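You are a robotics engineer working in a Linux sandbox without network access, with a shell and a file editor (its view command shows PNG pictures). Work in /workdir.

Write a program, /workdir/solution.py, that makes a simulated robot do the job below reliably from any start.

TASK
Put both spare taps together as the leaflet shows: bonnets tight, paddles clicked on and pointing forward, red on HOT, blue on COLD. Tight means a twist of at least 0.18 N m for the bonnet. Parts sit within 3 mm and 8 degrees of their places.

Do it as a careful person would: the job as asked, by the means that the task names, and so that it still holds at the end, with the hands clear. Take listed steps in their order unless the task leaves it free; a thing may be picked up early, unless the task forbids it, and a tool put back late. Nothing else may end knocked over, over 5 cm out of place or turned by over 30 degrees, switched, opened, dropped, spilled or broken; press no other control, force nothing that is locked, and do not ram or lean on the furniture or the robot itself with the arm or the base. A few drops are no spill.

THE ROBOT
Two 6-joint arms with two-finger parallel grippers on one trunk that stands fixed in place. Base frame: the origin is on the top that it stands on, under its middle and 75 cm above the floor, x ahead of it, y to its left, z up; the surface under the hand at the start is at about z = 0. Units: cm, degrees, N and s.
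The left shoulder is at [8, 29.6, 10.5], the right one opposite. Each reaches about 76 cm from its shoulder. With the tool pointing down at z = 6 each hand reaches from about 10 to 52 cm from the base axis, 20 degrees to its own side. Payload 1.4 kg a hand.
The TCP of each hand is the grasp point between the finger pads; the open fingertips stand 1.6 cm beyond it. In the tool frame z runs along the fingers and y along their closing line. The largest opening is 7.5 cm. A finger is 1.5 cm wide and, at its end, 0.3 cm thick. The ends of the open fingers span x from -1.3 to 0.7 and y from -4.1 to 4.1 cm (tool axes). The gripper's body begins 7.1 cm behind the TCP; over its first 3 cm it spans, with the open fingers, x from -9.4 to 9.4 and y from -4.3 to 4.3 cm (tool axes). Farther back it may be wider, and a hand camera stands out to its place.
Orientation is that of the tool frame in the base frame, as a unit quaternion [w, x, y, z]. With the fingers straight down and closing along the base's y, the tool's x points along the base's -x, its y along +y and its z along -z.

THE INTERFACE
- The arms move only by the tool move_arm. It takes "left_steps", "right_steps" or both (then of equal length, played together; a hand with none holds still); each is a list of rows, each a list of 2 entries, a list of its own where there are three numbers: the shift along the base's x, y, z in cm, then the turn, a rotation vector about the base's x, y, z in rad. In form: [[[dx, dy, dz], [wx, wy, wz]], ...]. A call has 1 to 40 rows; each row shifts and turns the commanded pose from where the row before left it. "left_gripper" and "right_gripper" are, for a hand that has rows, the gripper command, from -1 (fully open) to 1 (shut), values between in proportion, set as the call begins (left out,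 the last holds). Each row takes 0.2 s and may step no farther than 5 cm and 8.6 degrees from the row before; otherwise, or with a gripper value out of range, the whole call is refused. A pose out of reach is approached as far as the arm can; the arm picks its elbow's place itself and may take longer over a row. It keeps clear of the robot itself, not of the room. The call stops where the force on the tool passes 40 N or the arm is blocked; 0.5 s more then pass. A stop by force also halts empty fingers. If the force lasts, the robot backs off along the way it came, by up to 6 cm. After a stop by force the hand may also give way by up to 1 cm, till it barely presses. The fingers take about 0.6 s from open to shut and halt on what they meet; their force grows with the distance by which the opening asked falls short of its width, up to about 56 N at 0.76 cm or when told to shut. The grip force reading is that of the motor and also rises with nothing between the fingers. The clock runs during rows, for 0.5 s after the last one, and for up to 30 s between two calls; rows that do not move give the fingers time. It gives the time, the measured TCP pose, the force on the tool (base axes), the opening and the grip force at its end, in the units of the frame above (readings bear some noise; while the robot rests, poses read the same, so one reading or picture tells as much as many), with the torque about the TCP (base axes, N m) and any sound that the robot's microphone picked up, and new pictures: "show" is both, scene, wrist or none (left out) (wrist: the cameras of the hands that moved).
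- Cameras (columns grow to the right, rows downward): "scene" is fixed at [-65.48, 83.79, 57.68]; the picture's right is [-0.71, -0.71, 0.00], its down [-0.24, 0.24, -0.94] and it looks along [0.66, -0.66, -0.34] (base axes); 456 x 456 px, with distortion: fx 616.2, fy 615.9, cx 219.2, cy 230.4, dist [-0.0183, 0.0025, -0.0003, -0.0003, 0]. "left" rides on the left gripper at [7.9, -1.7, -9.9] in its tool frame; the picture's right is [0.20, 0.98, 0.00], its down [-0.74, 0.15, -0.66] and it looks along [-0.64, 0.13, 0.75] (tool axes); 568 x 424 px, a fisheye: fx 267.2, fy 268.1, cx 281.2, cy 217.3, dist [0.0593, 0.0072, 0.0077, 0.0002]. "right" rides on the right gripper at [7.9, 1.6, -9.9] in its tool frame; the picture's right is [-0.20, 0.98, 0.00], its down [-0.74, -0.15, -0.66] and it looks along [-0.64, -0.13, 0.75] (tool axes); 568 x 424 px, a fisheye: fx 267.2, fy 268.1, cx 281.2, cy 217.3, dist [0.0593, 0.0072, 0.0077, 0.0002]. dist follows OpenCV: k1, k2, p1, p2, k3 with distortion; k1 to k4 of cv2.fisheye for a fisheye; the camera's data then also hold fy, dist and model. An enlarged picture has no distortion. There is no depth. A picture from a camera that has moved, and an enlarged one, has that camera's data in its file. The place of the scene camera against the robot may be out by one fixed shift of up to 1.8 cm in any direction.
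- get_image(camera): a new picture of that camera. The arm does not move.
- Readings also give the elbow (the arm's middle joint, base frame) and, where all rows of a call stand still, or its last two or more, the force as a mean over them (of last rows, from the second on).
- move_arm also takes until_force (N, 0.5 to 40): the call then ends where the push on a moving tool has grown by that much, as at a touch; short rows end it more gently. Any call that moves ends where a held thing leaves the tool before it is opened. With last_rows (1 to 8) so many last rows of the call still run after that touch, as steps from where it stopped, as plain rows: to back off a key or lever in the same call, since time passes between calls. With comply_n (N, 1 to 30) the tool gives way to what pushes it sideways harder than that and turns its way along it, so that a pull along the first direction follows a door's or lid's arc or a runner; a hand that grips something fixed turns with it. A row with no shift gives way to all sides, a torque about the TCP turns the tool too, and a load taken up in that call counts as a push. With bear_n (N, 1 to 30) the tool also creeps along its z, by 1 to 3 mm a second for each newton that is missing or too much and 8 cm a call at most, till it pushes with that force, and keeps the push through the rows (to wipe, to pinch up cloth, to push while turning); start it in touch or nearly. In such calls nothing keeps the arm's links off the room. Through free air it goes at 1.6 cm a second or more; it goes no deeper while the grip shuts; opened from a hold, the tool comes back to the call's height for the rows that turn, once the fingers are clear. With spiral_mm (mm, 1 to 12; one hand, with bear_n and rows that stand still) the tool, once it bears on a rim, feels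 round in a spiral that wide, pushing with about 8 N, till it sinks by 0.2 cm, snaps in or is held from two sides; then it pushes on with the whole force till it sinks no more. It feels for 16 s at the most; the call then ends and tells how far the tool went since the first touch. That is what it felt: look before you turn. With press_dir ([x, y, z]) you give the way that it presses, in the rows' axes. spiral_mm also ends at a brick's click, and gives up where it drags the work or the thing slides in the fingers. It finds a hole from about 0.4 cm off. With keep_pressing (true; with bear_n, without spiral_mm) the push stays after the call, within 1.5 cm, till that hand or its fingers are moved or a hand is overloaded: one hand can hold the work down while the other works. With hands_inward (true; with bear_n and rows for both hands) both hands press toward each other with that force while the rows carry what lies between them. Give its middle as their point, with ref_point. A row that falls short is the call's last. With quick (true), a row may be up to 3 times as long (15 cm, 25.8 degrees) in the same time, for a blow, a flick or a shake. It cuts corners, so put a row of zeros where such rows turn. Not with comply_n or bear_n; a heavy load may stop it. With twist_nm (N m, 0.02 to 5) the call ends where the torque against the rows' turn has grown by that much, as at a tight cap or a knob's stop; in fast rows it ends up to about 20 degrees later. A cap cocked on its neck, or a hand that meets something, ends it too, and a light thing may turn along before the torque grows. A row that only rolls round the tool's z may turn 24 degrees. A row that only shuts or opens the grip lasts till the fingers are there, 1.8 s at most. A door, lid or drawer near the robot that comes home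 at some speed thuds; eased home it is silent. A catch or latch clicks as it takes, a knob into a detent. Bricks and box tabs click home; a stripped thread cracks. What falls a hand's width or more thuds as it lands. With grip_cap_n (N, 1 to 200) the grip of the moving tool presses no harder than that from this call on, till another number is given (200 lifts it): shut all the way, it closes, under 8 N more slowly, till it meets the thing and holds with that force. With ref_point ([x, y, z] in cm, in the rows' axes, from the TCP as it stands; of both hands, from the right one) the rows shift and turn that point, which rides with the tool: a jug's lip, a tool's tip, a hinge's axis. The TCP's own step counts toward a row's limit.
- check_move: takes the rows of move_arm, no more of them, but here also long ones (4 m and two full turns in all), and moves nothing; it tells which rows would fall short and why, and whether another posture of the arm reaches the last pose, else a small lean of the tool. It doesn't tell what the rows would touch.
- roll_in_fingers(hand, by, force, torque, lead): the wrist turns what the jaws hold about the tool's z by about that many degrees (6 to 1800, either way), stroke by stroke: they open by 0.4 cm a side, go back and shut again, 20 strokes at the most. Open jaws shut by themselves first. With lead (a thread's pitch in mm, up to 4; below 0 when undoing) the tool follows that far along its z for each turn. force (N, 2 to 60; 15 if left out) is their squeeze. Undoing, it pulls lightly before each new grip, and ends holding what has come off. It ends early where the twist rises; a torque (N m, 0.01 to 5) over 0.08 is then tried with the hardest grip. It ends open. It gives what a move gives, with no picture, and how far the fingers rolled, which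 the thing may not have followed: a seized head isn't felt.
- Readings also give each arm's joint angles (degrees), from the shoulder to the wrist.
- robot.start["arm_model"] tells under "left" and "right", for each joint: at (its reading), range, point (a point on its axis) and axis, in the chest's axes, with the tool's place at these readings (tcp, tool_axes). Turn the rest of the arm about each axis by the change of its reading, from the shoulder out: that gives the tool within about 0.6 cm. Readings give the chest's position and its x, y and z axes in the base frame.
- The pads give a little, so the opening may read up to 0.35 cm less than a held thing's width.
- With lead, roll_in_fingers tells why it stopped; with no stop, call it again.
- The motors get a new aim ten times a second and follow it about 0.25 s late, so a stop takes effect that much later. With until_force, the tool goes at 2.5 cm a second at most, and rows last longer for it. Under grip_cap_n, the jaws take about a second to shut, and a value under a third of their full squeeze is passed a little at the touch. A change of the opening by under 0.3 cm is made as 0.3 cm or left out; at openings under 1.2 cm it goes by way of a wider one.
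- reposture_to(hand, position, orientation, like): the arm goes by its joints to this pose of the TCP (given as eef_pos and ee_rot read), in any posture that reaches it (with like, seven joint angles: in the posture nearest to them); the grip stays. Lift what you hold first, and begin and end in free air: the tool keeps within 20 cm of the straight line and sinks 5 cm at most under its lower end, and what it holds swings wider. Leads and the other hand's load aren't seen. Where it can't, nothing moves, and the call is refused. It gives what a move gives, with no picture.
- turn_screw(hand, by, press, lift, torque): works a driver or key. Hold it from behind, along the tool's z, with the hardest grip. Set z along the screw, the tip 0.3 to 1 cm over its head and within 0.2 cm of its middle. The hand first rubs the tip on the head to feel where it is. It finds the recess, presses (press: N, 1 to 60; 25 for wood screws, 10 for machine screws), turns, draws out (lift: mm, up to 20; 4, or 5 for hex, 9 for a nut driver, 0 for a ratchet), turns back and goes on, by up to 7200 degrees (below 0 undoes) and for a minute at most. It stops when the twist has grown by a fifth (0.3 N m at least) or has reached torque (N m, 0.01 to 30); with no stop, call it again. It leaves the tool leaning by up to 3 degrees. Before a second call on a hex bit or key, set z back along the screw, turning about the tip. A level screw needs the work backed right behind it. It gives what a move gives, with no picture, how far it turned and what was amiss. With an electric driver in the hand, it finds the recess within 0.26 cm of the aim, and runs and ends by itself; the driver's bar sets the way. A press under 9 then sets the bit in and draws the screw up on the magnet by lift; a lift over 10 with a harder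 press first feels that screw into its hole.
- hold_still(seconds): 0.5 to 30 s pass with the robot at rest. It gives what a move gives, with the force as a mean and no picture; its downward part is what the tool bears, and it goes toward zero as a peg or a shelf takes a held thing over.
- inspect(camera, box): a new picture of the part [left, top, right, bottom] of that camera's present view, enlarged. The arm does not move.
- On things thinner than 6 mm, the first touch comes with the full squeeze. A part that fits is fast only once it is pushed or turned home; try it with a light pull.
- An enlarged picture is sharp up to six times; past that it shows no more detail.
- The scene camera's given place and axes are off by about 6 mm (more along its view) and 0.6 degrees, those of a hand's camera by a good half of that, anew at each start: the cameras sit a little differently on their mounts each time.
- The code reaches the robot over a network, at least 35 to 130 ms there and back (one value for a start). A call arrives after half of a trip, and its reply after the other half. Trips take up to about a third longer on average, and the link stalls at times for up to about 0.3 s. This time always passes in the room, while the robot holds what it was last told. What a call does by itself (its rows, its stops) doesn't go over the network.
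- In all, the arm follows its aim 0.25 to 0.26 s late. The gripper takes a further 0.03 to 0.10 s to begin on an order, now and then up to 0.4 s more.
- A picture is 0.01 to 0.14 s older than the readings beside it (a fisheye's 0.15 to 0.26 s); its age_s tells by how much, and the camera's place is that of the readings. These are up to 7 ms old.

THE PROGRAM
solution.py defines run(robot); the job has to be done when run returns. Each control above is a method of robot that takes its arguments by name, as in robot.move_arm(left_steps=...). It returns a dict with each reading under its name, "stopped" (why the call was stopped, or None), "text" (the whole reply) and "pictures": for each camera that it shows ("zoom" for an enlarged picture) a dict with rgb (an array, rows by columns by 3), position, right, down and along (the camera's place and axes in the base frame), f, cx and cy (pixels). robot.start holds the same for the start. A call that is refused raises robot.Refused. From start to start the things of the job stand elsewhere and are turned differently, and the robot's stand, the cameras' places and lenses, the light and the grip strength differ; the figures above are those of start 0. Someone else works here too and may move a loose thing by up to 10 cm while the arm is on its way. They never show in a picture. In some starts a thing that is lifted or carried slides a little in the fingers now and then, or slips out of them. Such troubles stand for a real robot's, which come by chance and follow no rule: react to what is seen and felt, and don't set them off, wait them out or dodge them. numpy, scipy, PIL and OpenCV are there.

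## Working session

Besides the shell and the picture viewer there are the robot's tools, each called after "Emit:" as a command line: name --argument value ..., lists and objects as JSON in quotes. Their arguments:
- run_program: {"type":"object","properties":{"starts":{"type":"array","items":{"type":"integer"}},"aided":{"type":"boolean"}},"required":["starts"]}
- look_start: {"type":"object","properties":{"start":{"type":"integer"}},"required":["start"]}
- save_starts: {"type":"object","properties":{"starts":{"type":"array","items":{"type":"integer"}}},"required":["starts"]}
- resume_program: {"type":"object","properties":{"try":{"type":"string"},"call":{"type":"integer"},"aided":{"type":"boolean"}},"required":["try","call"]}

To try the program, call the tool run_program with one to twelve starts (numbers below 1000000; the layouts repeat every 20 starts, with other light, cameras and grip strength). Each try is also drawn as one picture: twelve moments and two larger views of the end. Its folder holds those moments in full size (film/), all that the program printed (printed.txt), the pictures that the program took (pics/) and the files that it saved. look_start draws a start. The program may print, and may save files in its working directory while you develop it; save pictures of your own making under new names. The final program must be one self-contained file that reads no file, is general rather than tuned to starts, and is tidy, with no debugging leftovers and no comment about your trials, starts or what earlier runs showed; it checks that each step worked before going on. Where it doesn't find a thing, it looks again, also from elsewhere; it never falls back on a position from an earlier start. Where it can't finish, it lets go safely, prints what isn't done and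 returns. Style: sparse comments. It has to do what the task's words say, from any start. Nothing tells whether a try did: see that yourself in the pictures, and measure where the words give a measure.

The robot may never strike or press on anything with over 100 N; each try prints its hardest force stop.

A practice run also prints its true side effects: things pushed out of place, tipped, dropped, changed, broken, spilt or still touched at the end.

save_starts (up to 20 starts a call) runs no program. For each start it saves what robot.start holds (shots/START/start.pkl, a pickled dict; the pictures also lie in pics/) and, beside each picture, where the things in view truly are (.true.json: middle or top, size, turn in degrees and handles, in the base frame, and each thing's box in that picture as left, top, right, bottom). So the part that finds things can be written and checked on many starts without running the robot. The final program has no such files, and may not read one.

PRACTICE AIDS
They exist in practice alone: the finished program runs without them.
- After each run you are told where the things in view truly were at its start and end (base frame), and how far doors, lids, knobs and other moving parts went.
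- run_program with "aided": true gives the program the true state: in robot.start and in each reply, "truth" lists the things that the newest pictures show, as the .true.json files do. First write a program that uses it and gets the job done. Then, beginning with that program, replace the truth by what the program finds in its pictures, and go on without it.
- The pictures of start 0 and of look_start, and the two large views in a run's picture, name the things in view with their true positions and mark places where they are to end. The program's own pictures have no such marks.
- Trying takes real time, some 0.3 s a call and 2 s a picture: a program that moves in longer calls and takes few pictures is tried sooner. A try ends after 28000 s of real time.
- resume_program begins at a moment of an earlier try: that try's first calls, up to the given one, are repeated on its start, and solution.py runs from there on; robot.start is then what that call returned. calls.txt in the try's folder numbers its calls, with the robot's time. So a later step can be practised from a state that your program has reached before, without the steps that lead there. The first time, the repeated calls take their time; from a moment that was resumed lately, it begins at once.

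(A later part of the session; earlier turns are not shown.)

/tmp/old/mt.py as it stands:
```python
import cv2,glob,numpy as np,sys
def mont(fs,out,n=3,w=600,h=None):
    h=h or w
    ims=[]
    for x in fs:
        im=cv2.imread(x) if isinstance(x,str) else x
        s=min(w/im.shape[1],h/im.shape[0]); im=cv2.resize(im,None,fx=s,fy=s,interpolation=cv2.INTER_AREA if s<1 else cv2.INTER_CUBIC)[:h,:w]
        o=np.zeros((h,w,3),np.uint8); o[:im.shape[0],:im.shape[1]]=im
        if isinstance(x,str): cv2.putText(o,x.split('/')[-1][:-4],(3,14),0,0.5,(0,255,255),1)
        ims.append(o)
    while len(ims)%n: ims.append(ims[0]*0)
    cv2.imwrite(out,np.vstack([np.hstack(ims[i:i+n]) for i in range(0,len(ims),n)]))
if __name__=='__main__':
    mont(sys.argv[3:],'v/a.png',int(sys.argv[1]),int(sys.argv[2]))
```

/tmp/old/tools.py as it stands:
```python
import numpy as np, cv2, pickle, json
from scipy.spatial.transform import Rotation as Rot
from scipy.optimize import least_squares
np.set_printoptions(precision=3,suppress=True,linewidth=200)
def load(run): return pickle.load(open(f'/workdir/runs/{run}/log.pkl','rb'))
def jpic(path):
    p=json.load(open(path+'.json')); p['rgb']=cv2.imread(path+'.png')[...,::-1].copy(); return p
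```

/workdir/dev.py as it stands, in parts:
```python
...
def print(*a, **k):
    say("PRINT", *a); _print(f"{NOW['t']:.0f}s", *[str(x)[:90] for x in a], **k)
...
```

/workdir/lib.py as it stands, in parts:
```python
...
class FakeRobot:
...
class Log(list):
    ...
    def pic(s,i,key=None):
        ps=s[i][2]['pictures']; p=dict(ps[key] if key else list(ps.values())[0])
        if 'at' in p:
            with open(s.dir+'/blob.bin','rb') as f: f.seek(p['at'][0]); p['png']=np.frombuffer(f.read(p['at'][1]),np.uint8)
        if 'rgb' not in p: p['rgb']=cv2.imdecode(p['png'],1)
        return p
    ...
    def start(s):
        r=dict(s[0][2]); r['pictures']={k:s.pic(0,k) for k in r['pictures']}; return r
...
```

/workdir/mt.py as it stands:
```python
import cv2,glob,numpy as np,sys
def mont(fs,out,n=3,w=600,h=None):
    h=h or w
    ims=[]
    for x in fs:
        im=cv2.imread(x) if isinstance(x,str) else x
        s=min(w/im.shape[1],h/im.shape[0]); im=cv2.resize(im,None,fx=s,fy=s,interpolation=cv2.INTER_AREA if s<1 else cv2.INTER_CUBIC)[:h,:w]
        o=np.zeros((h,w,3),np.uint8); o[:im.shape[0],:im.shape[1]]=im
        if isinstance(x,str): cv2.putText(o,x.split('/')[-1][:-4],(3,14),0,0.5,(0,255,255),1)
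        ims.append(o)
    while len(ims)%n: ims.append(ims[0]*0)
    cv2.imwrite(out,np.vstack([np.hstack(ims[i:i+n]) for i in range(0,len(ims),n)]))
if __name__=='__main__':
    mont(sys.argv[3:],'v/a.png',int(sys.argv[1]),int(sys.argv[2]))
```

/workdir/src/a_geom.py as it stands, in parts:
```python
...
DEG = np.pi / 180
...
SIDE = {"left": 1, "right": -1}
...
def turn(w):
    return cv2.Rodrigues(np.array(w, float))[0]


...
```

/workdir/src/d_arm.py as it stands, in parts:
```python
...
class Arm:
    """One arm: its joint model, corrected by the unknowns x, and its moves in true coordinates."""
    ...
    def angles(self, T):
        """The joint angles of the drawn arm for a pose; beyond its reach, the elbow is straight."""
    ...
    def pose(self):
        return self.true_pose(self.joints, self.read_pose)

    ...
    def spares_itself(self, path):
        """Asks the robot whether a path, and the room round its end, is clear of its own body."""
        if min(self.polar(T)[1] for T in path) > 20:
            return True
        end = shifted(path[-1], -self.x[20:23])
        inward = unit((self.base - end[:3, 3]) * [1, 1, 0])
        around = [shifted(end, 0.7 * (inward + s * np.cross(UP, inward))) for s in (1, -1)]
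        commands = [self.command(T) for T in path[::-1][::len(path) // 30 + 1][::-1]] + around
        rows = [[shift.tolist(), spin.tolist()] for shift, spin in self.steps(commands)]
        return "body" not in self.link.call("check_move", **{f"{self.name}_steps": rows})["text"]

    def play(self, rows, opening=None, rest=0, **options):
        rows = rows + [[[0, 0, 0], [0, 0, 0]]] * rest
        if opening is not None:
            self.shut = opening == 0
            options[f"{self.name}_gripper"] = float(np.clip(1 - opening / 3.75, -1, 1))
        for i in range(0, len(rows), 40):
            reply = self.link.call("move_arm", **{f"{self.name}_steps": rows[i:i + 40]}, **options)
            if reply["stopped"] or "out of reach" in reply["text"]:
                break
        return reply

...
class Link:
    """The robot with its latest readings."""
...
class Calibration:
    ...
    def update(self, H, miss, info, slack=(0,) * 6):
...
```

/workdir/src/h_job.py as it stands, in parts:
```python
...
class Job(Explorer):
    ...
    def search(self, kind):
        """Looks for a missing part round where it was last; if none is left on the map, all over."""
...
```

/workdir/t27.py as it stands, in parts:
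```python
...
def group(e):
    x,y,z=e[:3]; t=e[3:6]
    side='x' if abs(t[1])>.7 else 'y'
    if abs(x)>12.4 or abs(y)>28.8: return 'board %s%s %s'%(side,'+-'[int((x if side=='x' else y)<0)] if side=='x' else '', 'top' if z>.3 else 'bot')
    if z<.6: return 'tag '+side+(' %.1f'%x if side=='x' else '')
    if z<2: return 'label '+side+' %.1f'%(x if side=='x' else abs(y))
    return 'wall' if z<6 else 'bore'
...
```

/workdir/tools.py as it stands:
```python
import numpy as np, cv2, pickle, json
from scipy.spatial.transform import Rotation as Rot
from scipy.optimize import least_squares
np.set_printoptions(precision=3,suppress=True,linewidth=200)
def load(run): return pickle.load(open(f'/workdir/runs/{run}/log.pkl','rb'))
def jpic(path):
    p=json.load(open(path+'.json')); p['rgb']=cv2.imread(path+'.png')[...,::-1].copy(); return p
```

```bash
cd /workdir && cat > t85.py <<'E'
from lib import *
import sys
np.set_printoptions(precision=1,suppress=True,linewidth=200)
L=Log(sys.argv[1]); link=Link(FakeRobot(L.start())); arms={n:Arm(link,n) for n in SIDE}
lo,hi=map(int,sys.argv[2:4])
for i,(n,k,r) in enumerate(L[:hi]):
    if n=='move_arm': link.last.update({a:b for a,b in r.items() if a!='pictures'})
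    if i>=lo and n=='check_move':
        name=[a for a in SIDE if a+'_steps' in k][0]; arm=arms[name]; C=arm.read_pose; ps=[]
        for s,w in k[name+'_steps']: C=pose(turn(np.array(w))@C[:3,:3],C[:3,3]+s); ps.append(C)
        m=__import__('re').search(r'\(row (\d+)',r['text']); j=int(m.group(1))-1 if m else len(ps)-3
        print(i,name,len(ps),'end',ps[-3][:3,3],'at',ps[j][:3,3],arm.angles(ps[j])/DEG,r['text'].replace('left hand would fall short','').replace("the arm would meet the robot's body",'BODY')[:75])
E
timeout 200 python3 t85.py 031_start311 300 349
```

```text
300 left 4 end [17.3 30.9  4.6] at [17.3 30.9  4.6] [-13.5 -14.8 137.9  65.5  87.2  12.3] every row is in reach
301 left 4 end [17.2 30.3  6. ] at [17.2 30.3 10.5] [  0.  -48.2 137.2  70.2  89.9  -3.7] : row 1, 2, 3, 4 (row 1: BODY; short by 2.9 cm and 7.0 degrees; no clear po
302 left 4 end [17.3 30.4  6. ] at [17.3 30.4  6. ] [ -1.  -49.  147.5  63.2  82.2 -33.9] : row 2, 3, 4 (row 2: BODY; short by 4.3 cm and 0.0 degrees; no clear postu
303 left 4 end [17.1 30.2  6. ] at [17.1 30.2  6. ] [  0.7 -50.3 147.9  61.9  94.1  11.4] : row 2, 3, 4 (row 2: BODY; short by 4.3 cm and 0.0 degrees; no clear postu
304 left 4 end [16.9 31.2  5.6] at [16.8 31.2 10.1] [-27.5 -42.7 136.6  80.3  91.1  73.9] : row 1, 2, 3, 4 (row 1: BODY; short by 1.0 cm and 6.0 degrees; no clear po
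305 left 4 end [17.2 30.3  6. ] at [17.2 30.3 10.5] [ -0.5 -47.8 137.1  70.7  85.9 -18.8] : row 1, 2, 3, 4 (row 1: BODY; short by 2.2 cm and 7.0 degrees; no clear po
306 left 4 end [17.1 30.   6. ] at [17.1 30.   6. ] [  1.9 -48.7 147.4  64.6 101.3  42.1] : row 2, 3, 4 (row 2: BODY; short by 1.5 cm and 0.0 degrees; no clear postu
307 left 4 end [17.4 30.4  6. ] at [17.4 30.4  6. ] [ -1.3 -47.7 147.1  65.   79.2 -49.1] : row 2, 3, 4 (row 2: BODY; short by 3.9 cm and 0.0 degrees; no clear postu
308 left 4 end [17.1 30.1  6. ] at [14.  29.   5.1] [  7.  -51.6 149.4  69.7  98.3  33. ] : row 3, 4 (row 3: BODY; short by 2.7 cm and 5.0 degrees; no clear posture 
309 left 4 end [17.5 30.4  5.9] at [17.5 30.4 10.4] [ -1.5 -44.6 135.9  76.4  77.  -64.5] : row 1, 2, 3, 4 (row 1: BODY; short by 0.4 cm and 3.0 degrees; no clear po
310 left 4 end [17.6 30.4  5.9] at [17.5 30.4 10.3] [ -1.5 -43.1 135.4  79.2  75.7 -80. ] : row 1, 2, 3, 4 (row 1: BODY; short by 0.5 cm and 4.0 degrees; no clear po
311 left 4 end [17.3 28.7  5.8] at [17.3 28.7 10.3] [ 29.3 -42.7 136.6  80.6  90.4 -79.7] : row 1, 2, 3, 4 (row 1: BODY; short by 0.6 cm and 6.0 degrees; no clear po
313 left 11 end [17.3 30.9  9.2] at [14.3 29.2  9.6] [-10.9 -19.6 131.8  82.3  85.9  15.5] : row 10 (row 10: BODY; short by 0.4 cm and 1.0 degrees; another posture of
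314 left 11 end [17.3 30.9  9.2] at [14.3 29.2  9.6] [-10.9 -19.6 131.8  82.3  85.9  15.5] : row 10 (row 10: BODY; short by 0.4 cm and 1.0 degrees; another posture of
315 left 12 end [17.3 30.9  9.2] at [14.3 29.2  9.6] [-10.9 -19.6 131.8  82.3  85.9  15.5] : row 11 (row 11: BODY; short by 0.4 cm and 1.0 degrees; another posture of
316 left 11 end [17.3 30.9  9.2] at [14.3 29.2  9.6] [-10.9 -19.6 131.8  82.3  85.9  15.5] : row 10 (row 10: BODY; short by 0.4 cm and 1.0 degrees; another posture of
317 left 11 end [17.3 30.9  9.2] at [14.3 29.2  9.6] [-10.9 -19.6 131.8  82.3  85.9  15.5] : row 10 (row 10: BODY; short by 0.4 cm and 1.0 degrees; another posture of
318 left 12 end [17.3 30.9  9.2] at [14.3 29.2  9.6] [-10.9 -19.6 131.8  82.3  85.9  15.5] : row 11 (row 11: BODY; short by 0.4 cm and 1.0 degrees; another posture of
319 left 14 end [17.3 30.9  9.2] at [14.3 29.2  9.6] [-10.9 -19.6 131.8  82.3  85.9  15.5] : row 13 (row 13: BODY; short by 0.4 cm and 1.0 degrees; another posture of
320 left 14 end [17.3 30.9  9.2] at [14.3 29.2  9.6] [-10.9 -19.6 131.8  82.3  85.9  15.5] : row 13 (row 13: BODY; short by 0.4 cm and 1.0 degrees; another posture of
321 left 15 end [17.3 30.9  9.2] at [14.3 29.2  9.6] [-10.9 -19.6 131.8  82.3  85.9  15.5] : row 14 (row 14: BODY; short by 0.6 cm and 1.0 degrees; another posture of
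322 left 11 end [17.3 30.9  9.2] at [14.3 29.2  9.6] [-10.9 -19.6 131.8  82.3  85.9  15.5] : row 10 (row 10: BODY; short by 0.4 cm and 1.0 degrees; another posture of
323 left 11 end [17.3 30.9  9.2] at [14.3 29.2  9.6] [-10.9 -19.6 131.8  82.3  85.9  15.5] : row 10 (row 10: BODY; short by 0.4 cm and 1.0 degrees; another posture of
324 left 12 end [17.3 30.9  9.2] at [14.3 29.2  9.6] [-10.9 -19.6 131.8  82.3  85.9  15.5] : row 11 (row 11: BODY; short by 0.4 cm and 1.0 degrees; another posture of
325 left 11 end [17.3 30.9  9.2] at [14.3 29.2  9.6] [-10.9 -19.6 131.8  82.3  85.9  15.5] : row 10 (row 10: BODY; short by 0.4 cm and 1.0 degrees; another posture of
326 left 11 end [17.3 30.9  9.2] at [14.3 29.2  9.6] [-10.9 -19.6 131.8  82.3  85.9  15.5] : row 10 (row 10: BODY; short by 0.4 cm and 1.0 degrees; another posture of
327 left 12 end [17.3 30.9  9.2] at [14.3 29.2  9.6] [-10.9 -19.6 131.8  82.3  85.9  15.5] : row 11 (row 11: BODY; short by 0.4 cm and 1.0 degrees; another posture of
328 left 14 end [17.3 30.9  9.2] at [14.3 29.2  9.6] [-10.9 -19.6 131.8  82.3  85.9  15.5] : row 13 (row 13: BODY; short by 0.4 cm and 1.0 degrees; another posture of
329 left 14 end [17.3 30.9  9.2] at [14.3 29.2  9.6] [-10.9 -19.6 131.8  82.3  85.9  15.5] : row 13 (row 13: BODY; short by 0.4 cm and 1.0 degrees; another posture of
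330 left 15 end [17.3 30.9  9.2] at [14.3 29.2  9.6] [-10.9 -19.6 131.8  82.3  85.9  15.5] : row 14 (row 14: BODY; short by 0.6 cm and 1.0 degrees; another posture of
331 left 4 end [17.5 30.2  5.3] at [17.5 30.2  9.8] [  1.  -31.7 132.7  73.1  90.6  -2.9] : row 1, 2, 3, 4 (row 1: BODY; short by 0.8 cm and 2.0 degrees; no clear po
332 left 4 end [17.6 29.7  5.4] at [17.6 29.7  5.4] [ 10.7 -32.1 143.1  63.2  90.5 -23.2] : row 2, 3, 4 (row 2: BODY; short by 3.9 cm and 0.0 degrees; no clear postu
333 left 4 end [17.5 29.   5.6] at [17.5 29.   5.6] [ 23.7 -37.7 145.3  66.8  90.4 -55.3] : row 2, 3, 4 (row 2: BODY; short by 4.5 cm and 2.0 degrees; no clear postu
334 left 4 end [17.4 28.9  5.7] at [17.4 28.9  5.7] [ 27.  -40.5 146.2  68.7  90.4 -67. ] : row 2, 3, 4 (row 2: BODY; short by 4.6 cm and 2.0 degrees; no clear postu
335 left 4 end [17.4 30.4  5.3] at [17.4 30.4  5.3] [ -3.9 -31.3 142.8  62.6  90.7   7.3] : row 2, 3, 4 (row 2: BODY; short by 3.2 cm and 0.0 degrees; no clear postu
336 left 4 end [17.  31.1  5.5] at [17.  31.1 10. ] [-21.8 -37.6 135.   76.7  91.   49.5] : row 1, 2, 3, 4 (row 1: BODY; short by 0.4 cm and 2.0 degrees; no clear po
337 left 4 end [17.3 30.6  5.3] at [14.2 29.1  5.1] [ -5.3 -34.3 145.3  69.   90.   21.7] : row 3, 4 (row 3: BODY; short by 0.6 cm and 1.0 degrees; no clear posture 
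338 left 4 end [16.9 31.2  5.5] at [16.9 31.2 10. ] [-25.1 -40.  135.8  78.3  91.   61.2] : row 1, 2, 3, 4 (row 1: BODY; short by 0.9 cm and 4.0 degrees; no clear po
339 left 4 end [17.2 30.8  5.4] at [14.2 29.1  5.1] [-10.2 -35.8 145.9  69.9  90.   31.7] : row 3, 4 (row 3: BODY; short by 2.0 cm and 4.0 degrees; no clear posture 
340 left 4 end [17.6 29.5  5.4] at [14.2 29.1  5.1] [ 20.5 -35.1 145.6  69.5  90.  -27.5] : row 3, 4 (row 3: BODY; short by 3.4 cm and 6.0 degrees; no clear posture 
341 left 4 end [17.3 30.9  4.6] at [17.3 30.9  4.6] [-13.5 -14.8 137.9  65.5  87.2  12.3] every row is in reach
342 left 4 end [17.5 30.   5.4] at [17.5 30.   5.4] [  5.9 -31.3 142.8  62.7  90.6 -13. ] : row 2, 3, 4 (row 2: BODY; short by 4.6 cm and 0.0 degrees; no clear postu
343 left 4 end [17.1 31.   5.4] at [17.1 31.   5.4] [-17.8 -35.3 144.4  65.   90.9  38.4] : row 2, 3, 4 (row 2: BODY; short by 2.4 cm and 0.0 degrees; no clear postu
344 left 4 end [17.3 28.7  5.8] at [17.3 28.7 10.3] [ 29.3 -42.7 136.6  80.6  90.4 -79.7] : row 1, 2, 3, 4 (row 1: BODY; short by 0.6 cm and 6.0 degrees; no clear po
345 left 4 end [17.1 30.1  6. ] at [14.  29.   5.1] [  7.  -51.6 149.4  69.7  98.3  33. ] : row 3, 4 (row 3: BODY; short by 2.7 cm and 5.0 degrees; no clear posture 
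346 left 4 end [17.2 30.3  6. ] at [17.2 30.3 10.5] [  0.  -48.2 137.2  70.2  89.9  -3.7] : row 1, 2, 3, 4 (row 1: BODY; short by 2.9 cm and 7.0 degrees; no clear po
347 left 4 end [17.5 29.3  5.5] at [17.5 29.3  5.5] [ 19.8 -35.3 144.4  65.2  90.4 -44.2] : row 2, 3, 4 (row 2: BODY; short by 4.0 cm and 0.0 degrees; no clear postu
348 left 4 end [16.9 31.2  5.6] at [16.8 31.2 10.1] [-27.5 -42.7 136.6  80.3  91.1  73.9] : row 1, 2, 3, 4 (row 1: BODY; short by 1.0 cm and 6.0 degrees; no clear po
```

```bash
cd /workdir && awk '/insist fit/{c=($0~/spring/)} c' runs/031_start327/trace.txt | grep -vE "board|sight [0-9]+ $" | grep -E "spring|PRINT|insert|put_down" | grep -v "  map" | sed -E 's/(bonnet|red paddle|blue paddle|seal cup|valve stem) [0-9.]+;? ?//g' | cut -c1-170 | head -70
```

```text
[217 c217 305s] ==== insist fit ['spring']
[221 c221 305s]  choose left cost 2.0 G [16.9   2.37  2.68] yaw -68 pitch -0  spring [16.91  2.37  1.25] lean 0 yaw -0 sc 0.38
[224 c224 311s]   sight 224 spring 0.48
[224 c224 311s]   relocate 224 spring [16.96  2.27  1.24] lean 0 yaw -0 sc 0.48 [ 0.54 -0.95 -0.03]
[225 c225 311s]   relocate 225 spring [16.97  2.26  1.23] lean 0 yaw -0 sc 0.54 [-0.01  0.07  0.13]
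[225 c225 311s]  choose left cost 2.1 G [16.97  2.26  2.66] yaw -68 pitch -0  spring [16.97  2.26  1.23] lean 0 yaw -0 sc 0.48
[227 c227 315s]   relocate 227 spring [16.94  2.28  1.22] lean 0 yaw -0 sc 0.51 [-0.24  0.26 -0.04]
[231 c231 321s]  insert left cost 1.9 G [28.59  6.63  9.35] yaw -47 pitch 0 HOT
[241 c241 334s] ==== insist fit ['spring']
[255 c255 334s]  choose left cost 5.3 G [17.76 36.37  2.15] yaw 74 pitch 15  spring [17.81 36.53  0.73] lean 0 yaw -0 sc 0.64
[259 c259 354s]   sight 259 spring 0.62
[259 c259 354s]   relocate 259 spring [17.75 36.55  0.71] lean 0 yaw 0 sc 0.62 [-0.58  0.22 -0.11]
[260 c260 354s]   relocate 260 spring [17.76 36.59  0.66] lean 0 yaw 0 sc 0.64 [ 0.04 -0.03 -0.05]
[274 c274 354s]  choose left cost 5.3 G [17.71 36.42  2.09] yaw 74 pitch 15  spring [17.76 36.59  0.66] lean 0 yaw 0 sc 0.62
[276 c276 369s]   relocate 276 spring [17.81 36.5   0.65] lean 0 yaw 0 sc 0.54 [ 0.48 -0.92 -0.18]
[281 c281 376s]  insert left cost 3.3 G [28.45 -3.38  9.43] yaw -57 pitch 15 COLD
[283 c283 380s] PRINT stopped in row 11 (left hand): the held thing left the tool; trying again
[286 c286 384s]  search spring
[288 c288 384s]  choose left cost 5.4 G [25.31 30.18  2.65] yaw -14 pitch -0  spring [25.31 30.18  1.22] lean 0 yaw -0 sc 0.27
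[293 c293 403s] PRINT the spring is not where it was; trying again
[294 c294 407s]  search spring
[302 c302 415s]   sight 302 spring 0.40
[303 c303 415s]  choose left cost 10.1 G [20.2  37.14  1.78] yaw 116 pitch -31  spring [20.59 36.36  0.6 ] lean 90 yaw 116 sc 0.40
[307 c307 487s]   sight 307 spring 0.34
[307 c307 487s]   relocate 307 spring [20.4  36.42  0.59] lean 90 yaw 117 sc 0.34 [-1.86  0.59 -0.09]
[308 c308 487s] PRINT the spring is not where it was; trying again
[309 c309 490s]  search spring
[313 c313 496s]   sight 313 spring 0.34
[317 c317 501s]   sight 317 spring 0.33
[322 c322 507s]   sight 322 spring 0.35
[334 c334 529s]   sight 334 spring 0.34
[335 c335 529s]   sight 335 spring 0.35
[339 c339 537s]   sight 339 spring 0.34
[361 c361 575s] PRINT no spring is to be had; trying again
[361 c361 575s]  search spring
[375 c375 601s]   sight 375 spring 0.41
[377 c377 601s]  choose left cost 10.9 G [20.01 37.2   1.78] yaw 119 pitch -31  spring [20.43 36.44  0.56] lean 90 yaw 119 sc 0.41
[381 c381 679s]   sight 381 spring 0.31
[382 c382 679s] PRINT the spring is not where it was; trying again
[383 c383 682s]  search spring
[387 c387 692s]   sight 387 spring 0.47; 
[389 c389 692s]  choose left cost 11.6 G [20.9  35.86  1.78] yaw -56 pitch -31  spring [20.41 36.6   0.58] lean 90 yaw 124 sc 0.47
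[393 c393 752s]   sight 393 spring 0.32
[393 c393 752s]   relocate 393 spring [20.7  36.34  0.57] lean 90 yaw 123 sc 0.31 [ 2.85 -2.58 -0.1 ]
[394 c394 752s] PRINT the spring is not where it was; trying again
[395 c395 756s]  search spring
[399 c399 761s]   sight 399 spring 0.39; 
[404 c404 767s]   sight 404 spring 0.35
[414 c414 785s]   sight 414 spring 0.37
[415 c415 785s]   sight 415 spring 0.41
[422 c422 797s]   sight 422 spring 0.30
[426 c426 801s]   sight 426 spring 0.43
[428 c428 801s]  choose left cost 10.6 G [19.89 37.27  1.78] yaw 121 pitch -31  spring [20.34 36.52  0.56] lean 90 yaw 121 sc 0.43
[432 c432 862s]   sight 432 spring 0.31
[433 c433 862s] PRINT the spring is not where it was; trying again
[434 c434 865s]  search spring
[439 c439 876s]   sight 439 spring 0.37
[442 c442 880s]   sight 442 spring 0.41
[447 c447 886s]   sight 447 spring 0.34
[457 c457 903s]   sight 457 spring 0.42
[459 c459 903s]  choose left cost 13.5 G [20.91 35.79  1.78] yaw -58 pitch -31  spring [20.44 36.55  0.54] lean 90 yaw 122 sc 0.42
[463 c463 968s]   sight 463 spring 0.31
[463 c463 968s]   relocate 463 spring [20.51 36.53  0.54] lean 90 yaw 119 sc 0.32 [ 0.71 -0.2  -0.04]
[464 c464 968s] PRINT the spring is not where it was; trying again
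[465 c465 972s]  search spring
[469 c469 977s]   sight 469 spring 0.46; 
[471 c471 977s]  choose left cost 14.3 G [20.91 35.86  1.78] yaw -56 pitch -31  spring [20.41 36.6   0.58] lean 90 yaw 124 sc 0.46
[475 c475 1028s]   sight 475 spring 0.33
[475 c475 1028s]   relocate 475 spring [20.51 36.52  0.57] lean 90 yaw 119 sc 0.33 [ 0.95 -0.74 -0.05]
[476 c476 1028s]   relocate 476 spring [20.55 36.47  0.56] lean 90 yaw 124 sc 0.31 [ 1.39 -1.24 -0.17]
```

```bash
cd /workdir && sed -n 1,154p src/f_find.py
```

```text
# ---------------------------------------------------------------- finding things

TINTS = {"orange": (0.48, -0.03), "red": (0.66, -0.36), "blue": (-0.42, -0.12), "plain": (-0.04, 0.0), "green": (-0.1, 0.13)}


def tint_names(colours):
    return np.array(list(TINTS))[norm(colours[..., None, :2] - np.array(list(TINTS.values()))).argmin(-1)]


def area(view, T, xs, ys, z):
    """The pixels that show a level rectangle, and its pixels per cm."""
    corners = apply(T, [(xs[i], ys[j], z) for i, j in ((0, 0), (1, 0), (1, 1), (0, 1))])
    pixels = view.project(corners).clip(-2000, 2000).astype(np.int32)
    return cv2.fillPoly(np.zeros(view.rgb.shape[:2], np.uint8), [pixels], 1) > 0, view.scale(corners.mean(0))


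def erase_board(view, scene):
    """Mutes the edges of the board and the labels, and wipes off all lettering, which looks much like a spring."""
    view.known, view.cache = np.zeros((*view.rgb.shape[:2], 2), np.float32), {}
    edges = np.vstack([TAG, BOARD, BOARD - [0, 0, 0.35, 0, 0, 0, 0], moved(scene.holder_on_board, LABELS)])
    for edge in moved(scene.board, edges[::4]):
        ends = view.project(edge[:3] + np.outer((-0.45, 0.45), edge[3:6]))
        if view.inside(ends, -20).all():
            a = 2 * heading(ends[1] - ends[0])
            cv2.line(view.known, *ends.round().astype(int).tolist(), (-np.cos(a), -np.sin(a)), int(0.2 * view.scale(edge[:3])) + 9)
    label, scale = area(view, scene.board, (-12.15, -10.75), (-2.9, 2.9), BOARD_TOP)
    if label.sum() > 200:
        size = 2 * int(0.3 * scale) + 3
        paper = label & (cv2.medianBlur(view.rgb, size).mean(2) > 0.65 * np.percentile(view.rgb[label].mean(1), 80))
        wiped = cv2.morphologyEx(view.rgb, cv2.MORPH_CLOSE, np.ones((size // 2, size // 2)))
        view.rgb = np.where(paper[..., None], wiped, view.rgb)
    for s in (1, -1):
        label, scale = area(view, scene.holder, (-4.55, -2.8), (2.4 * s, 7.6 * s), PLATE_TOP)
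        if label.sum() > 200:
            wiped = cv2.morphologyEx(view.rgb, cv2.MORPH_OPEN, np.ones((2 * int(0.2 * scale) + 3,) * 2))
            view.rgb = np.where(label[..., None], wiped, view.rgb)


def seeds(view, scene, blocks):
    """Pixels round which sharp edges run all ways that the board does not explain, or colour shows."""
    step = 0.16
    frame = np.array([(0, 0), (1, 0), (0, 1), (1, 1)]) * view.size
    corners = apply(inv(scene.board), view.on_plane(frame, BOARD_TOP))[:, :2].clip((-24, -50), (14.5, 50))
    x, y = np.meshgrid(*(np.arange(a, b + step, step) for a, b in zip(corners.min(0), corners.max(0))))
    points = apply(scene.board, np.dstack([x, y, np.full(x.shape, BOARD_TOP)]))
    uv = view.project(points)
    free = view.inside(uv) & ~scene.on_robot(points)
    studs = [s for thing in scene.studs() for s in thing.solids]
    free[free] = ~hidden(points[free], view.eye, view.blocks + blocks + studs, 0.3)
    labelled = np.all(np.abs(apply(inv(scene.holder), view.on_plane(uv, PLATE_TOP))[..., :2] + (3.7, 0)) < (1.2, 8.1), -1)
    coloured = free & ~labelled & (norm(chroma(view.sample(uv, 1.5))) > 0.35)
    busy = 0.15 * cv2.GaussianBlur(1.0 * coloured, (0, 0), 0.8 / step)
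    for sigma in (1.0, 1.5):
        grain = view.grain(sigma, fine=True)
        edges = view.sample(uv, 0, np.dstack([grain, norm(grain)]) * (norm(grain) ** 2)[..., None])
        edges = cv2.GaussianBlur(edges * free[..., None], (0, 0), 0.55 / step)
        busy += (edges[..., 2] - 0.75 * norm(edges[..., :2])) / 2
    peaks = (busy >= cv2.dilate(busy, np.ones((11, 11)))) & (busy > 0.05)
    return uv[peaks][np.argsort(-busy[peaks])[:24]]


def refine(view, kind, T, doubt, blocks=(), reaches=(8, 6, 4, 3, 3)):
    """Fits a resting thing. doubt is in its place (level, in height), its yaw and its tilt."""
    level, height, yaw, tilt = doubt
    if kind.round and abs(T[2, 2]) > 0.9:
        yaw = 1e-3
    spread = carried(inv(T) @ pose(p=apply(T, kind.middle)), [level, level, height, tilt, tilt, yaw])
    return fit([view], kind.shape, T, spread, reaches, blocks)[0]


def slid(view, shape, T, middle, reach, blocks=()):
    """A pose shifted on the level by up to about reach, to where the shape meets the picture's edges best."""
    centre = apply(T, middle)
    scale = view.scale(centre)
    sigma = (1.0 if shape.wiry else 2.0) + 0.5 * (scale > 35)
    shift, support = view.slide(shape, T, 8 * np.ceil(reach * scale / 8), blocks, sigma)
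    return shifted(T, view.on_plane(view.project(centre) + shift, centre[2]) - centre), support


def judged(view, kind, T, blocks):
    agreement = view.agreement(kind.shape, T, blocks, kind.shape.blur)
    uv = view.outline(kind.shape, T, blocks)[1]
    spots = len(np.unique(np.round(uv / (0.14 * view.scale(T[:3, 3]))), axis=0))
    return Thing(kind, T, agreement.mean(), (agreement.mean() - kind.least + 0.15) * spots * (0.5 if kind.shape.wiry else 1))


def match(view, scene, kind, pixel, lean, blocks):
    """The Thing of a kind, resting at a lean, that best explains the edges near a pixel, or None."""
    point = scene.grounded(view.on_plane(pixel, scene.floor(view.on_plane(pixel, 1.0)) + min(kind.height / 2, 1.3)))
    tries = [slid(view, kind.shape, kind.resting(R, point), kind.middle, kind.radius + 0.2, blocks) for R in kind.postures(lean)]
    found = []
    for T, support in sorted(tries, key=lambda pair: -pair[1])[:14 if kind.shape is CUP else 3]:
        if support > 0.6 * kind.least:
            centre = apply(T, kind.middle)
            lift = scene.floor(apply(T, kind.grips[1] * UP)) - point[2]
            T = shifted(T, view.on_plane(view.project(centre), centre[2] + lift) - centre)
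            T = slid(view, kind.shape, T, kind.middle, 0.3, blocks)[0]
            T = refine(view, kind, T, (0.5, 0.12, 0.15, 0.002 if kind.round else 0.05), blocks, (12, 9, 6, 4, 3)[2 * kind.round:])
            thing = judged(view, kind, T, blocks)
            if thing.score > kind.least and covers(view, thing, pixel, 0.4):
                tint = tint_names(view.tint(kind.shape, T, blocks))
                if tint == kind.tint or (tint, kind.shape) in (("green", STEM), ("green", SPRING)):
                    found.append(thing)
    return strongest(found)


def covers(view, thing, pixel, margin):
    return hidden(view.on_plane(pixel, -1.0)[None], view.eye, thing.solids, margin)[0]


def shown(view, thing, blocks):
    """The share of a thing that a view would show."""
    points = apply(thing.T, thing.kind.skin)
    return np.mean(view.inside(view.project(points)) & ~hidden(points, view.eye, view.blocks + blocks, 0.0))


def sight(view, scene, wanted=None):
    """All the parts that an enlarged view shows. A wanted kind is looked for on the holder's plate as well."""
    erase_board(view, scene)
    found, blocks = [], scene.blocks()
    for pixel in seeds(view, scene, blocks[1:] if wanted else blocks):
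        if any(covers(view, thing, pixel, 0.25) for thing in found):
            continue
        patch = pixel + 0.6 * view.scale(view.on_plane(pixel, 1.0)) * np.mgrid[-1:1:7j, -1:1:7j].reshape(2, -1).T
        names = tint_names(chroma(view.sample(patch, 1.5)))
        tints = [t for t in ("orange", "red", "blue") if np.mean(names == t) > 0.15] or ["plain"]
        kinds = [kind for kind in KINDS.values() if kind.tint in tints]
        if wanted and scene.floor(view.on_plane(pixel, PLATE_TOP), 0.5) == PLATE_TOP:
            kinds = [wanted]
        hiding = blocks + [s for thing in found for s in thing.solids]
        best = None
        for lying in (False, True):
            if best is None or best.score < best.kind.least + 0.15:
                best = strongest([best] + [match(view, scene, kind, pixel, lean, hiding)
                                           for kind in kinds for lean in kind.leans if (np.sin(lean) > 0.5) == lying])
        if best and scene.floor(best.middle) == PLATE_TOP and best.score < best.kind.least + 0.13:
            continue
        if best and not any(norm(best.middle - other.middle) < 1.0 for other in found + scene.studs()):
            found.append(best)
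    return [t for t in found if (shown(view, t, blocks) > 0.6 or t.evidence > 45) and not scene.on_robot(t.middle)]


def relocate(view, scene, thing, reach):
    """A resting thing as a close view shows it near where it was, or None."""
    kind, T = thing.kind, thing.T
    erase_board(view, scene)
    blocks = scene.blocks() + [s for other in scene.things if other is not thing and other.score > 0.6 for s in other.solids]
    T = slid(view, kind.shape, T, kind.middle, reach, blocks)[0]
    T = refine(view, kind, T, (0.5, 0.05 if kind.shape.wiry else 0.2, 0.15, 0.002 if kind.round else 0.06), blocks)
    seen = judged(view, kind, T, blocks)
    return seen if seen.score > max(0.75 * kind.least, 0.31) else None
```

```bash
cd /workdir; ls; wc -l src/*.py; ls runs | tail -15
```

```text
base0.py
build.py
calls.py
crop.py
dev.py
ed.py
exp
fake.py
lay.py
lib.py
mf.py
mt.py
o1.txt
o2.txt
old
ov.py
pics
runs
sh.py
shots
shz.py
solution.py
src
start0
stem.pkl
survey.py
sv.pkl
svl.py
t10.py
t11.py
t12.py
t13.py
t14.py
t15.py
t16.py
t17.py
t18.py
t19.py
t20.py
t21.py
t22.py
t23.py
t24.py
t25.py
t26.py
t27.py
t28.py
t29.py
t3.py
t30.py
t31.py
t32.py
t33.py
t34.py
t35.py
t36.py
t37.py
t37c.py
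t38.py
t38c.py
t39.py
t4.py
t40.py
t41.py
t42.py
t43.py
t44.py
t45.py
t46.py
t47.py
t48.py
t49.py
t5.py
t50.py
t51.py
t52.py
t53.py
t54.py
t55.py
t56.py
t57.py
t58.py
t59.py
t6.py
t60.py
t61.py
t62.py
t63.py
t64.py
t65.py
t66.py
t67.py
t68.py
t69.py
t7.py
t70.py
t71.py
t72.py
t73.py
t8.py
t80.py
t81.py
t82.py
t83.py
t84.py
t85.py
t9.py
tools.py
v
   149 src/a_geom.py
   170 src/b_shapes.py
   221 src/c_vision.py
   370 src/d_arm.py
   207 src/e_scene.py
   234 src/f_find.py
   257 src/g_plan.py
   505 src/h_job.py
  2113 total
028_start318
029_start310
030_start310
031_start304
031_start306
031_start308
031_start309
031_start310
031_start311
031_start313
031_start316
031_start317
031_start319
031_start327
031_start335
```

```bash
cd /workdir; cat src/g_plan.py
```

```text
# ---------------------------------------------------------------- planning

RELAY = 1.0
PITCHES = np.array([0, 15, -15, 30, -31, 46]) * DEG
SKEWS = np.array([0, 15, -15, 30, -30, 75, -75, 90]) * DEG
FINGERTIP = np.array([(0.68, 0, 1.55), (-0.58, 0, 1.55)])
# A pose G of an arm with a part held in it: to pick that up, to fit it on a tap, or to put it down.
Step = collections.namedtuple("Step", "cost arm G held tap source", defaults=(None, None))


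class Router:
    """Finds clear paths."""

    def __init__(self, scene):
        self.scene = scene

    def route(self, arm, goal, opening):
        """A clear path to a pose, as low as the things on the way allow."""
        start, points, fingers = arm.pose, self.scene.obstacles(), finger_sweep(0.0, round(opening, 1))
        load, hang = [], 1.7
        if arm.held:
            load, hang = arm.held.solids, max(hang, apply(arm.held.T, arm.held.kind.skin)[:, 2].max())
        ends = [self.scene.room(arm, T, points, fingers, load) for T in (start, goal)]
        ways = self.ways(arm, start, goal)
        for margin, way, level in itertools.product((1.0, 0.3), ways, (6.3, 9, 12.3)):
            near = way is ways[0] and norm(goal[:2, 3] - start[:2, 3]) < 2.5
            path = self.lifted(arm, way, 0.0 if near else level + hang)
            needed = [min(margin, *(end - 0.1 + 0.15 * margin * norm(T[:2, 3] - E[:2, 3]) for end, E in zip(ends, (start, goal))))
                      for T in path]
            if path and all(self.scene.room(arm, T, points, fingers, load) >= n for T, n in zip(path, needed)):
                if arm.spares_itself(path):
                    return path
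        raise Trouble(f"the {arm.name} arm finds no clear way")

    def ways(self, arm, start, goal):
        """The arc between two poses, the same bowed in and out, and a way with the hand drawn in for the swing."""
        arc = [start] + arm.arc(start, goal)
        bulge = np.sin(np.linspace(0, np.pi, len(arc))) ** 2
        bowed = [[arm.unpolar(arm.polar(T) - b * np.r_[0, tuck, 0, 0, 0, lean * DEG, 0]) for T, b in zip(arc, bulge)]
                 for tuck, lean in ((6, 8), (-5, 0))]
        stops = [start, *(arm.unpolar(np.r_[c[0], 19, c[2:4], 0, 0, 0]) for c in map(arm.polar, (start, goal))), goal]
        return [arc, *bowed, sum(map(arm.arc, stops, stops[1:]), [start])]

    def lifted(self, arm, way, z):
        """A way raised toward a height, as far as the arm reaches."""
        path = []
        for T in way:
            T = self.scene.above(arm, T, z - T[2, 3])
            T = next((U for U in (shifted(T, -d * UP) for d in (0, 0.4, 1, 2)) if arm.reaches(U, DEG)), None)
            if T is None:
                return []
            path.append(T)
        return between(way[0], path[0]) + path[1:] + between(path[-1], way[-1])

    def lookout(self, arm, point, roll=0.0):
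        """A pose from which the hand's camera sees a point clear of the fingers."""
        yaw, points = heading(point - arm.base) + roll, self.scene.obstacles()
        for pitch, z in itertools.product(np.array([0, 12, 24, 36]) * DEG, (16, 14)):
            R = tool_turn(yaw, pitch)
            lens = R @ arm.drawn_mount[:3, 3]
            reach = (z + lens[2]) * np.tan(pitch + 20 * DEG)
            c = arm.polar(pose(R, np.r_[point[:2] - reach * np.array([np.cos(yaw), np.sin(yaw)]) - lens[:2], z]))
            T = arm.unpolar(np.r_[c[0], max(c[1], 20.5), c[2:]])
            if c[1] < 31 and arm.reaches(T) and self.scene.room(arm, T, points, finger_sweep(0.0, 7.5)) > 1:
                return T
        return None


def holds(thing, yaws, skews):
    """The ways to hold a resting part: tool poses, each with the part in the tool's axes and a cost."""
    kind, T = thing.kind, thing.T
    lean = angle(T[:3, 2], UP)
    standing = np.sin(lean) < 0.5
    if not kind.round:
        level = T[:3, :3] @ turn([0, 0 if lean < 1 else -kind.leans[1], 0])
        frames = [(T, level @ turn(np.pi * UP), 0.0), (T, level, 1.5)]
        skews = [skew for skew in skews if abs(skew) < 1]
    elif standing:
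        frames = [(pose(turn(yaw * UP) @ turn([0, np.pi * (lean > 1), 0]), T[:3, 3]), turn(yaw * UP), 0.0) for yaw in yaws]
        skews = [0]
    else:
        ends = [(T[:3, 2], T[:3, 3])] + [(-T[:3, 2], apply(T, kind.height * UP))] * kind.shape.wiry
        frames = []
        for (axis, foot), s in itertools.product(ends, (1, -1)):
            level = turn(heading(s * axis) * UP)
            frames.append((pose(level @ turn([0, s * angle(axis, UP), 0]), foot), level, 0.0))
    for (T, level, cost), pitch, skew in itertools.product(frames, PITCHES, skews):
        R = level @ tool_turn(skew, pitch)
        anchor = (0.5 * np.sin(pitch) * standing - 0.25 * (cost > 0), 0, 1.15)
        grip = kind.middle[2] if abs(skew) > 1 else kind.grips[int(lean > 0.8)]
        G = pose(R, apply(T, grip * UP) - R @ anchor)
        yield G, Thing(kind, inv(G) @ T), cost + abs(pitch) / (20 * DEG) + 2 * (skew != 0)


def askew(held):
    """Whether a part lies across the fingers, so that it can only be put down again."""
    return abs(held.T[1, 2 * held.kind.round]) > 0.2


def simplest(steps):
    """The best of the Steps that steps(relays) gives, with no more relays than it takes to get an easy one."""
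    found = []
    for relays in range(4):
        found += filter(None, steps(relays))
        if found and (relays or min(step.cost for step in found) < 5):
            return min(found, key=lambda step: step.cost)
    raise Trouble("no way found to get the part onto a tap")


class Plan:
    """Finds how a part gets onto one of some taps, by way of as few places to put it down as possible."""

    def __init__(self, scene, arms, kind, taps, source=None, setbacks=0):
        self.scene, self.arms, self.kind, self.taps, self.source = scene, arms, kind, taps, source
        self.least = 0.0 if setbacks < 4 else -0.15
        self.whim, self.dice = min(0.6 * setbacks, 2.0), np.random.default_rng(setbacks)
        self.points = scene.obstacles(skip=source)
        self.blocks = scene.blocks()
        self.fingers = finger_sweep(kind.width, kind.gape)
        self.known = {}

    def remembered(self, find, arm, thing, relays):
        key = (find.__name__, arm, relays, *np.round(thing.T[:3].ravel() * 12))
            self.known[key] = find(arm, thing, relays)

    def strain(self, arm, G):
        """How far a pose lies from the arm's comfort; infinite out of reach. After setbacks, chance varies the choice."""
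        p = G[:3, 3] - arm.base
        radius, roll = np.hypot(*p[:2]), abs(wrap(yaw_of(G) - heading(p)))
        if radius > 56 or not arm.reaches(G):
            return np.inf
        stretch = max(radius - 32, 20 - radius, 0) / 8
        return 0.5 * roll + 3 * max(roll - 100 * DEG, 0) + stretch + self.whim * self.dice.random()

    def tip_height(self, G):
        tips = apply(G, np.vstack([FINGERTIP + [0, y * self.kind.gape / 2, 0] for y in (1, -1)]))
        return (tips[:, 2] - self.scene.floor(tips)).min()

    def off_floor(self, G):
        return shifted(G, np.clip(0.15 - self.tip_height(G), 0, 0.55) * UP)

    def squeeze(self, arm, G, rise=LOW_HOVER):
        """How tight the straight way down to a pose is; infinite where it is barred or out of reach."""
        room = self.tip_height(G) + 0.6
        if room < 0.66 or not arm.reaches(shifted(G, rise * UP)):
            return np.inf
        for up in (0, rise / 2, rise):
            room = min(room, self.scene.room(arm, shifted(G, up * UP), self.points, self.fingers))
            if room < self.least:
                return np.inf
        return 5 * max(0.65 - room, 0)

    def cheapest(self, options, price, more=0.05):
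        """The best Step that price makes of the options. Each begins with its cost so far; more is sure to be added."""
        best = None
        for cost, *option in sorted(options, key=lambda option: option[0]):
            if cost >= (best.cost - more if best else np.inf):
                break
            step = price(cost, *option)
            if step and step.cost < (best.cost if best else np.inf):
                if self.spared(step):
                    best = step
        return best

    def spared(self, step):
        return step.arm.spares_itself([self.scene.above(step.arm, step.G), step.G][step.tap is not None:])

    def pickup(self, arm, thing, relays):
        """The best grasp of a resting part, with one arm or (None) either."""
        def price(cost, arm, G, held):
            width = self.kind.gape - 0.6 if askew(held) else self.kind.width + 0.05
            own = clearance(apply(held.T, self.kind.skin), finger_sweep(width, self.kind.gape))
            if own < -0.04 or not (relays or self.remembered(self.onward, arm, held, 0)):
                return None
            part, G = G @ held.T, self.off_floor(G)
            held = Thing(self.kind, inv(G) @ part)
            cost += self.squeeze(arm, G)
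            onward = cost < np.inf and self.remembered(self.onward, arm, held, relays)
            if not onward:
                return None
            eyes = [apply(G, arm.drawn_mount[:3, 3]) + up * UP for up in (0, HOVER)]
            unseen = sum(hidden(thing.middle[None], eye, self.blocks, 0.6)[0] for eye in eyes)
            return Step(cost + onward.cost + 3 * unseen, arm, G, held, source=thing)

        options, skews = [], SKEWS if relays and thing is self.source else [0]
        for hand in [arm] if arm else self.arms:
            yaws = heading(thing.middle - hand.base) + np.arange(-120, 121, 15) * DEG
            options += [(cost + self.strain(hand, G), hand, G, held) for G, held, cost in holds(thing, yaws, skews)]
        return self.cheapest(options, price, 0.3 + (RELAY + 2) * relays)

    def onward(self, arm, held, relays):
        return self.putdown(arm, held, relays) if relays else self.fitting(arm, held)

    def fitting(self, arm, held):
        """The best pose that holds a part over a tap, at the height where it is let go."""
        def price(cost, G, name):
            cost += self.squeeze(arm, shifted(G, 0.5 * UP), kind.entry + 0.2 - kind.release)
            return Step(cost, arm, G, held, name)

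        # A stem that has lain cannot be stood up on the board, so it goes in with the hand tipped far over.
        kind, options = self.kind, []
        pitch = np.arctan2(-held.T[0, 2], -held.T[2, 2]) / DEG
        if askew(held) or not (-62 if kind.shape is STEM else -22) < pitch < 22:
            return None
        for name in self.taps:
            seat = self.scene.seat(kind, name, kind.release)
            yaws = heading(seat[:3, 3] - arm.base) + np.pi + np.arange(-120, 121, 15) * DEG if kind.round else [0]
            for G in (seat @ pose(turn(yaw * UP)) @ inv(held.T) for yaw in yaws):
                options.append((1.6 * self.strain(arm, G) + 3 * (pitch < -22), G, name))
        return self.cheapest(options, price)

    def spots(self):
        """Free places on the board, the roomiest first."""
        x, y = np.meshgrid(np.arange(-10, 9, 1.0), np.arange(-26, 26.1, 1.0))
        keep = ((x > -9) | (np.abs(y) > 7)) & (np.maximum(np.abs(x) + 2, np.abs(y) - 3) > 7)
        spots = apply(self.scene.board, np.c_[x[keep], y[keep], np.full(keep.sum(), BOARD_TOP)])
        room = cKDTree(self.points[self.points[:, 2] > 0.6, :2]).query(spots[:, :2])[0] - self.kind.radius
        chosen = []
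        for i in np.argsort(-room):
            if room[i] > 1.0 and min(norm(spots[i] - arm.base) for arm in self.arms) > 22 and all(norm(spots[i] - spot) > 3.9 for spot, _ in chosen):
                chosen.append((spots[i], 0.3 * max(3.5 - room[i], 0)))
        return chosen

    def rests(self, arm, held):
        """The ways to put a held part down: a cost, the tool's pose, and the part as it will rest."""
        kind = self.kind
        for lean in {*kind.leans, *(-kind.leans * kind.round)}:
            posture = turn([0, lean, 0])
            R = posture @ held.T[:3, :3].T
            pitch = pitch_of(pose(R))
            short = np.clip(pitch, PITCHES.min(), PITCHES.max() + 3 * DEG) - pitch
            tipped = R @ turn([0, -short, 0]) @ held.T[:3, :3]
            # A paddle stood on the tip of its blade falls right side up.
            topple = 88 * DEG if not kind.round and lean == 0 and tipped[2, 0] < 0 else kind.topple
            if abs(short) > topple or abs(R[2, 1]) > 0.2:
                continue
            for (spot, cost), yaw in itertools.product(self.spots, np.arange(0, 360, 30) * DEG):
                spin = turn(yaw * UP)
                G = kind.resting(spin @ tipped, spot) @ inv(held.T)
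                plain = kind.round and abs(np.sin(lean)) < 0.1
                rest = Thing(kind, kind.resting(posture if plain else spin @ posture, spot))
                reach = min(norm(spot - self.scene.tap(name)[:3, 3]) for name in self.taps)
                yield cost + self.strain(arm, G) + reach / 25 + abs(short) / topple + (abs(lean) > 0.1), G, rest

    def putdown(self, arm, held, relays):
        """A good place to put a held part down, from which it gets on with one relay less (any place, at -1)."""
        def price(cost, G, rest):
            G = self.off_floor(G)
            cost += RELAY + self.squeeze(arm, G)
            onward = cost < np.inf and (relays < 0 or self.remembered(self.pickup, None, rest, relays - 1))
            return onward and Step(cost + getattr(onward, "cost", 0), arm, G, held)

        return self.cheapest(self.rests(arm, held), price, RELAY + 1.0)
```

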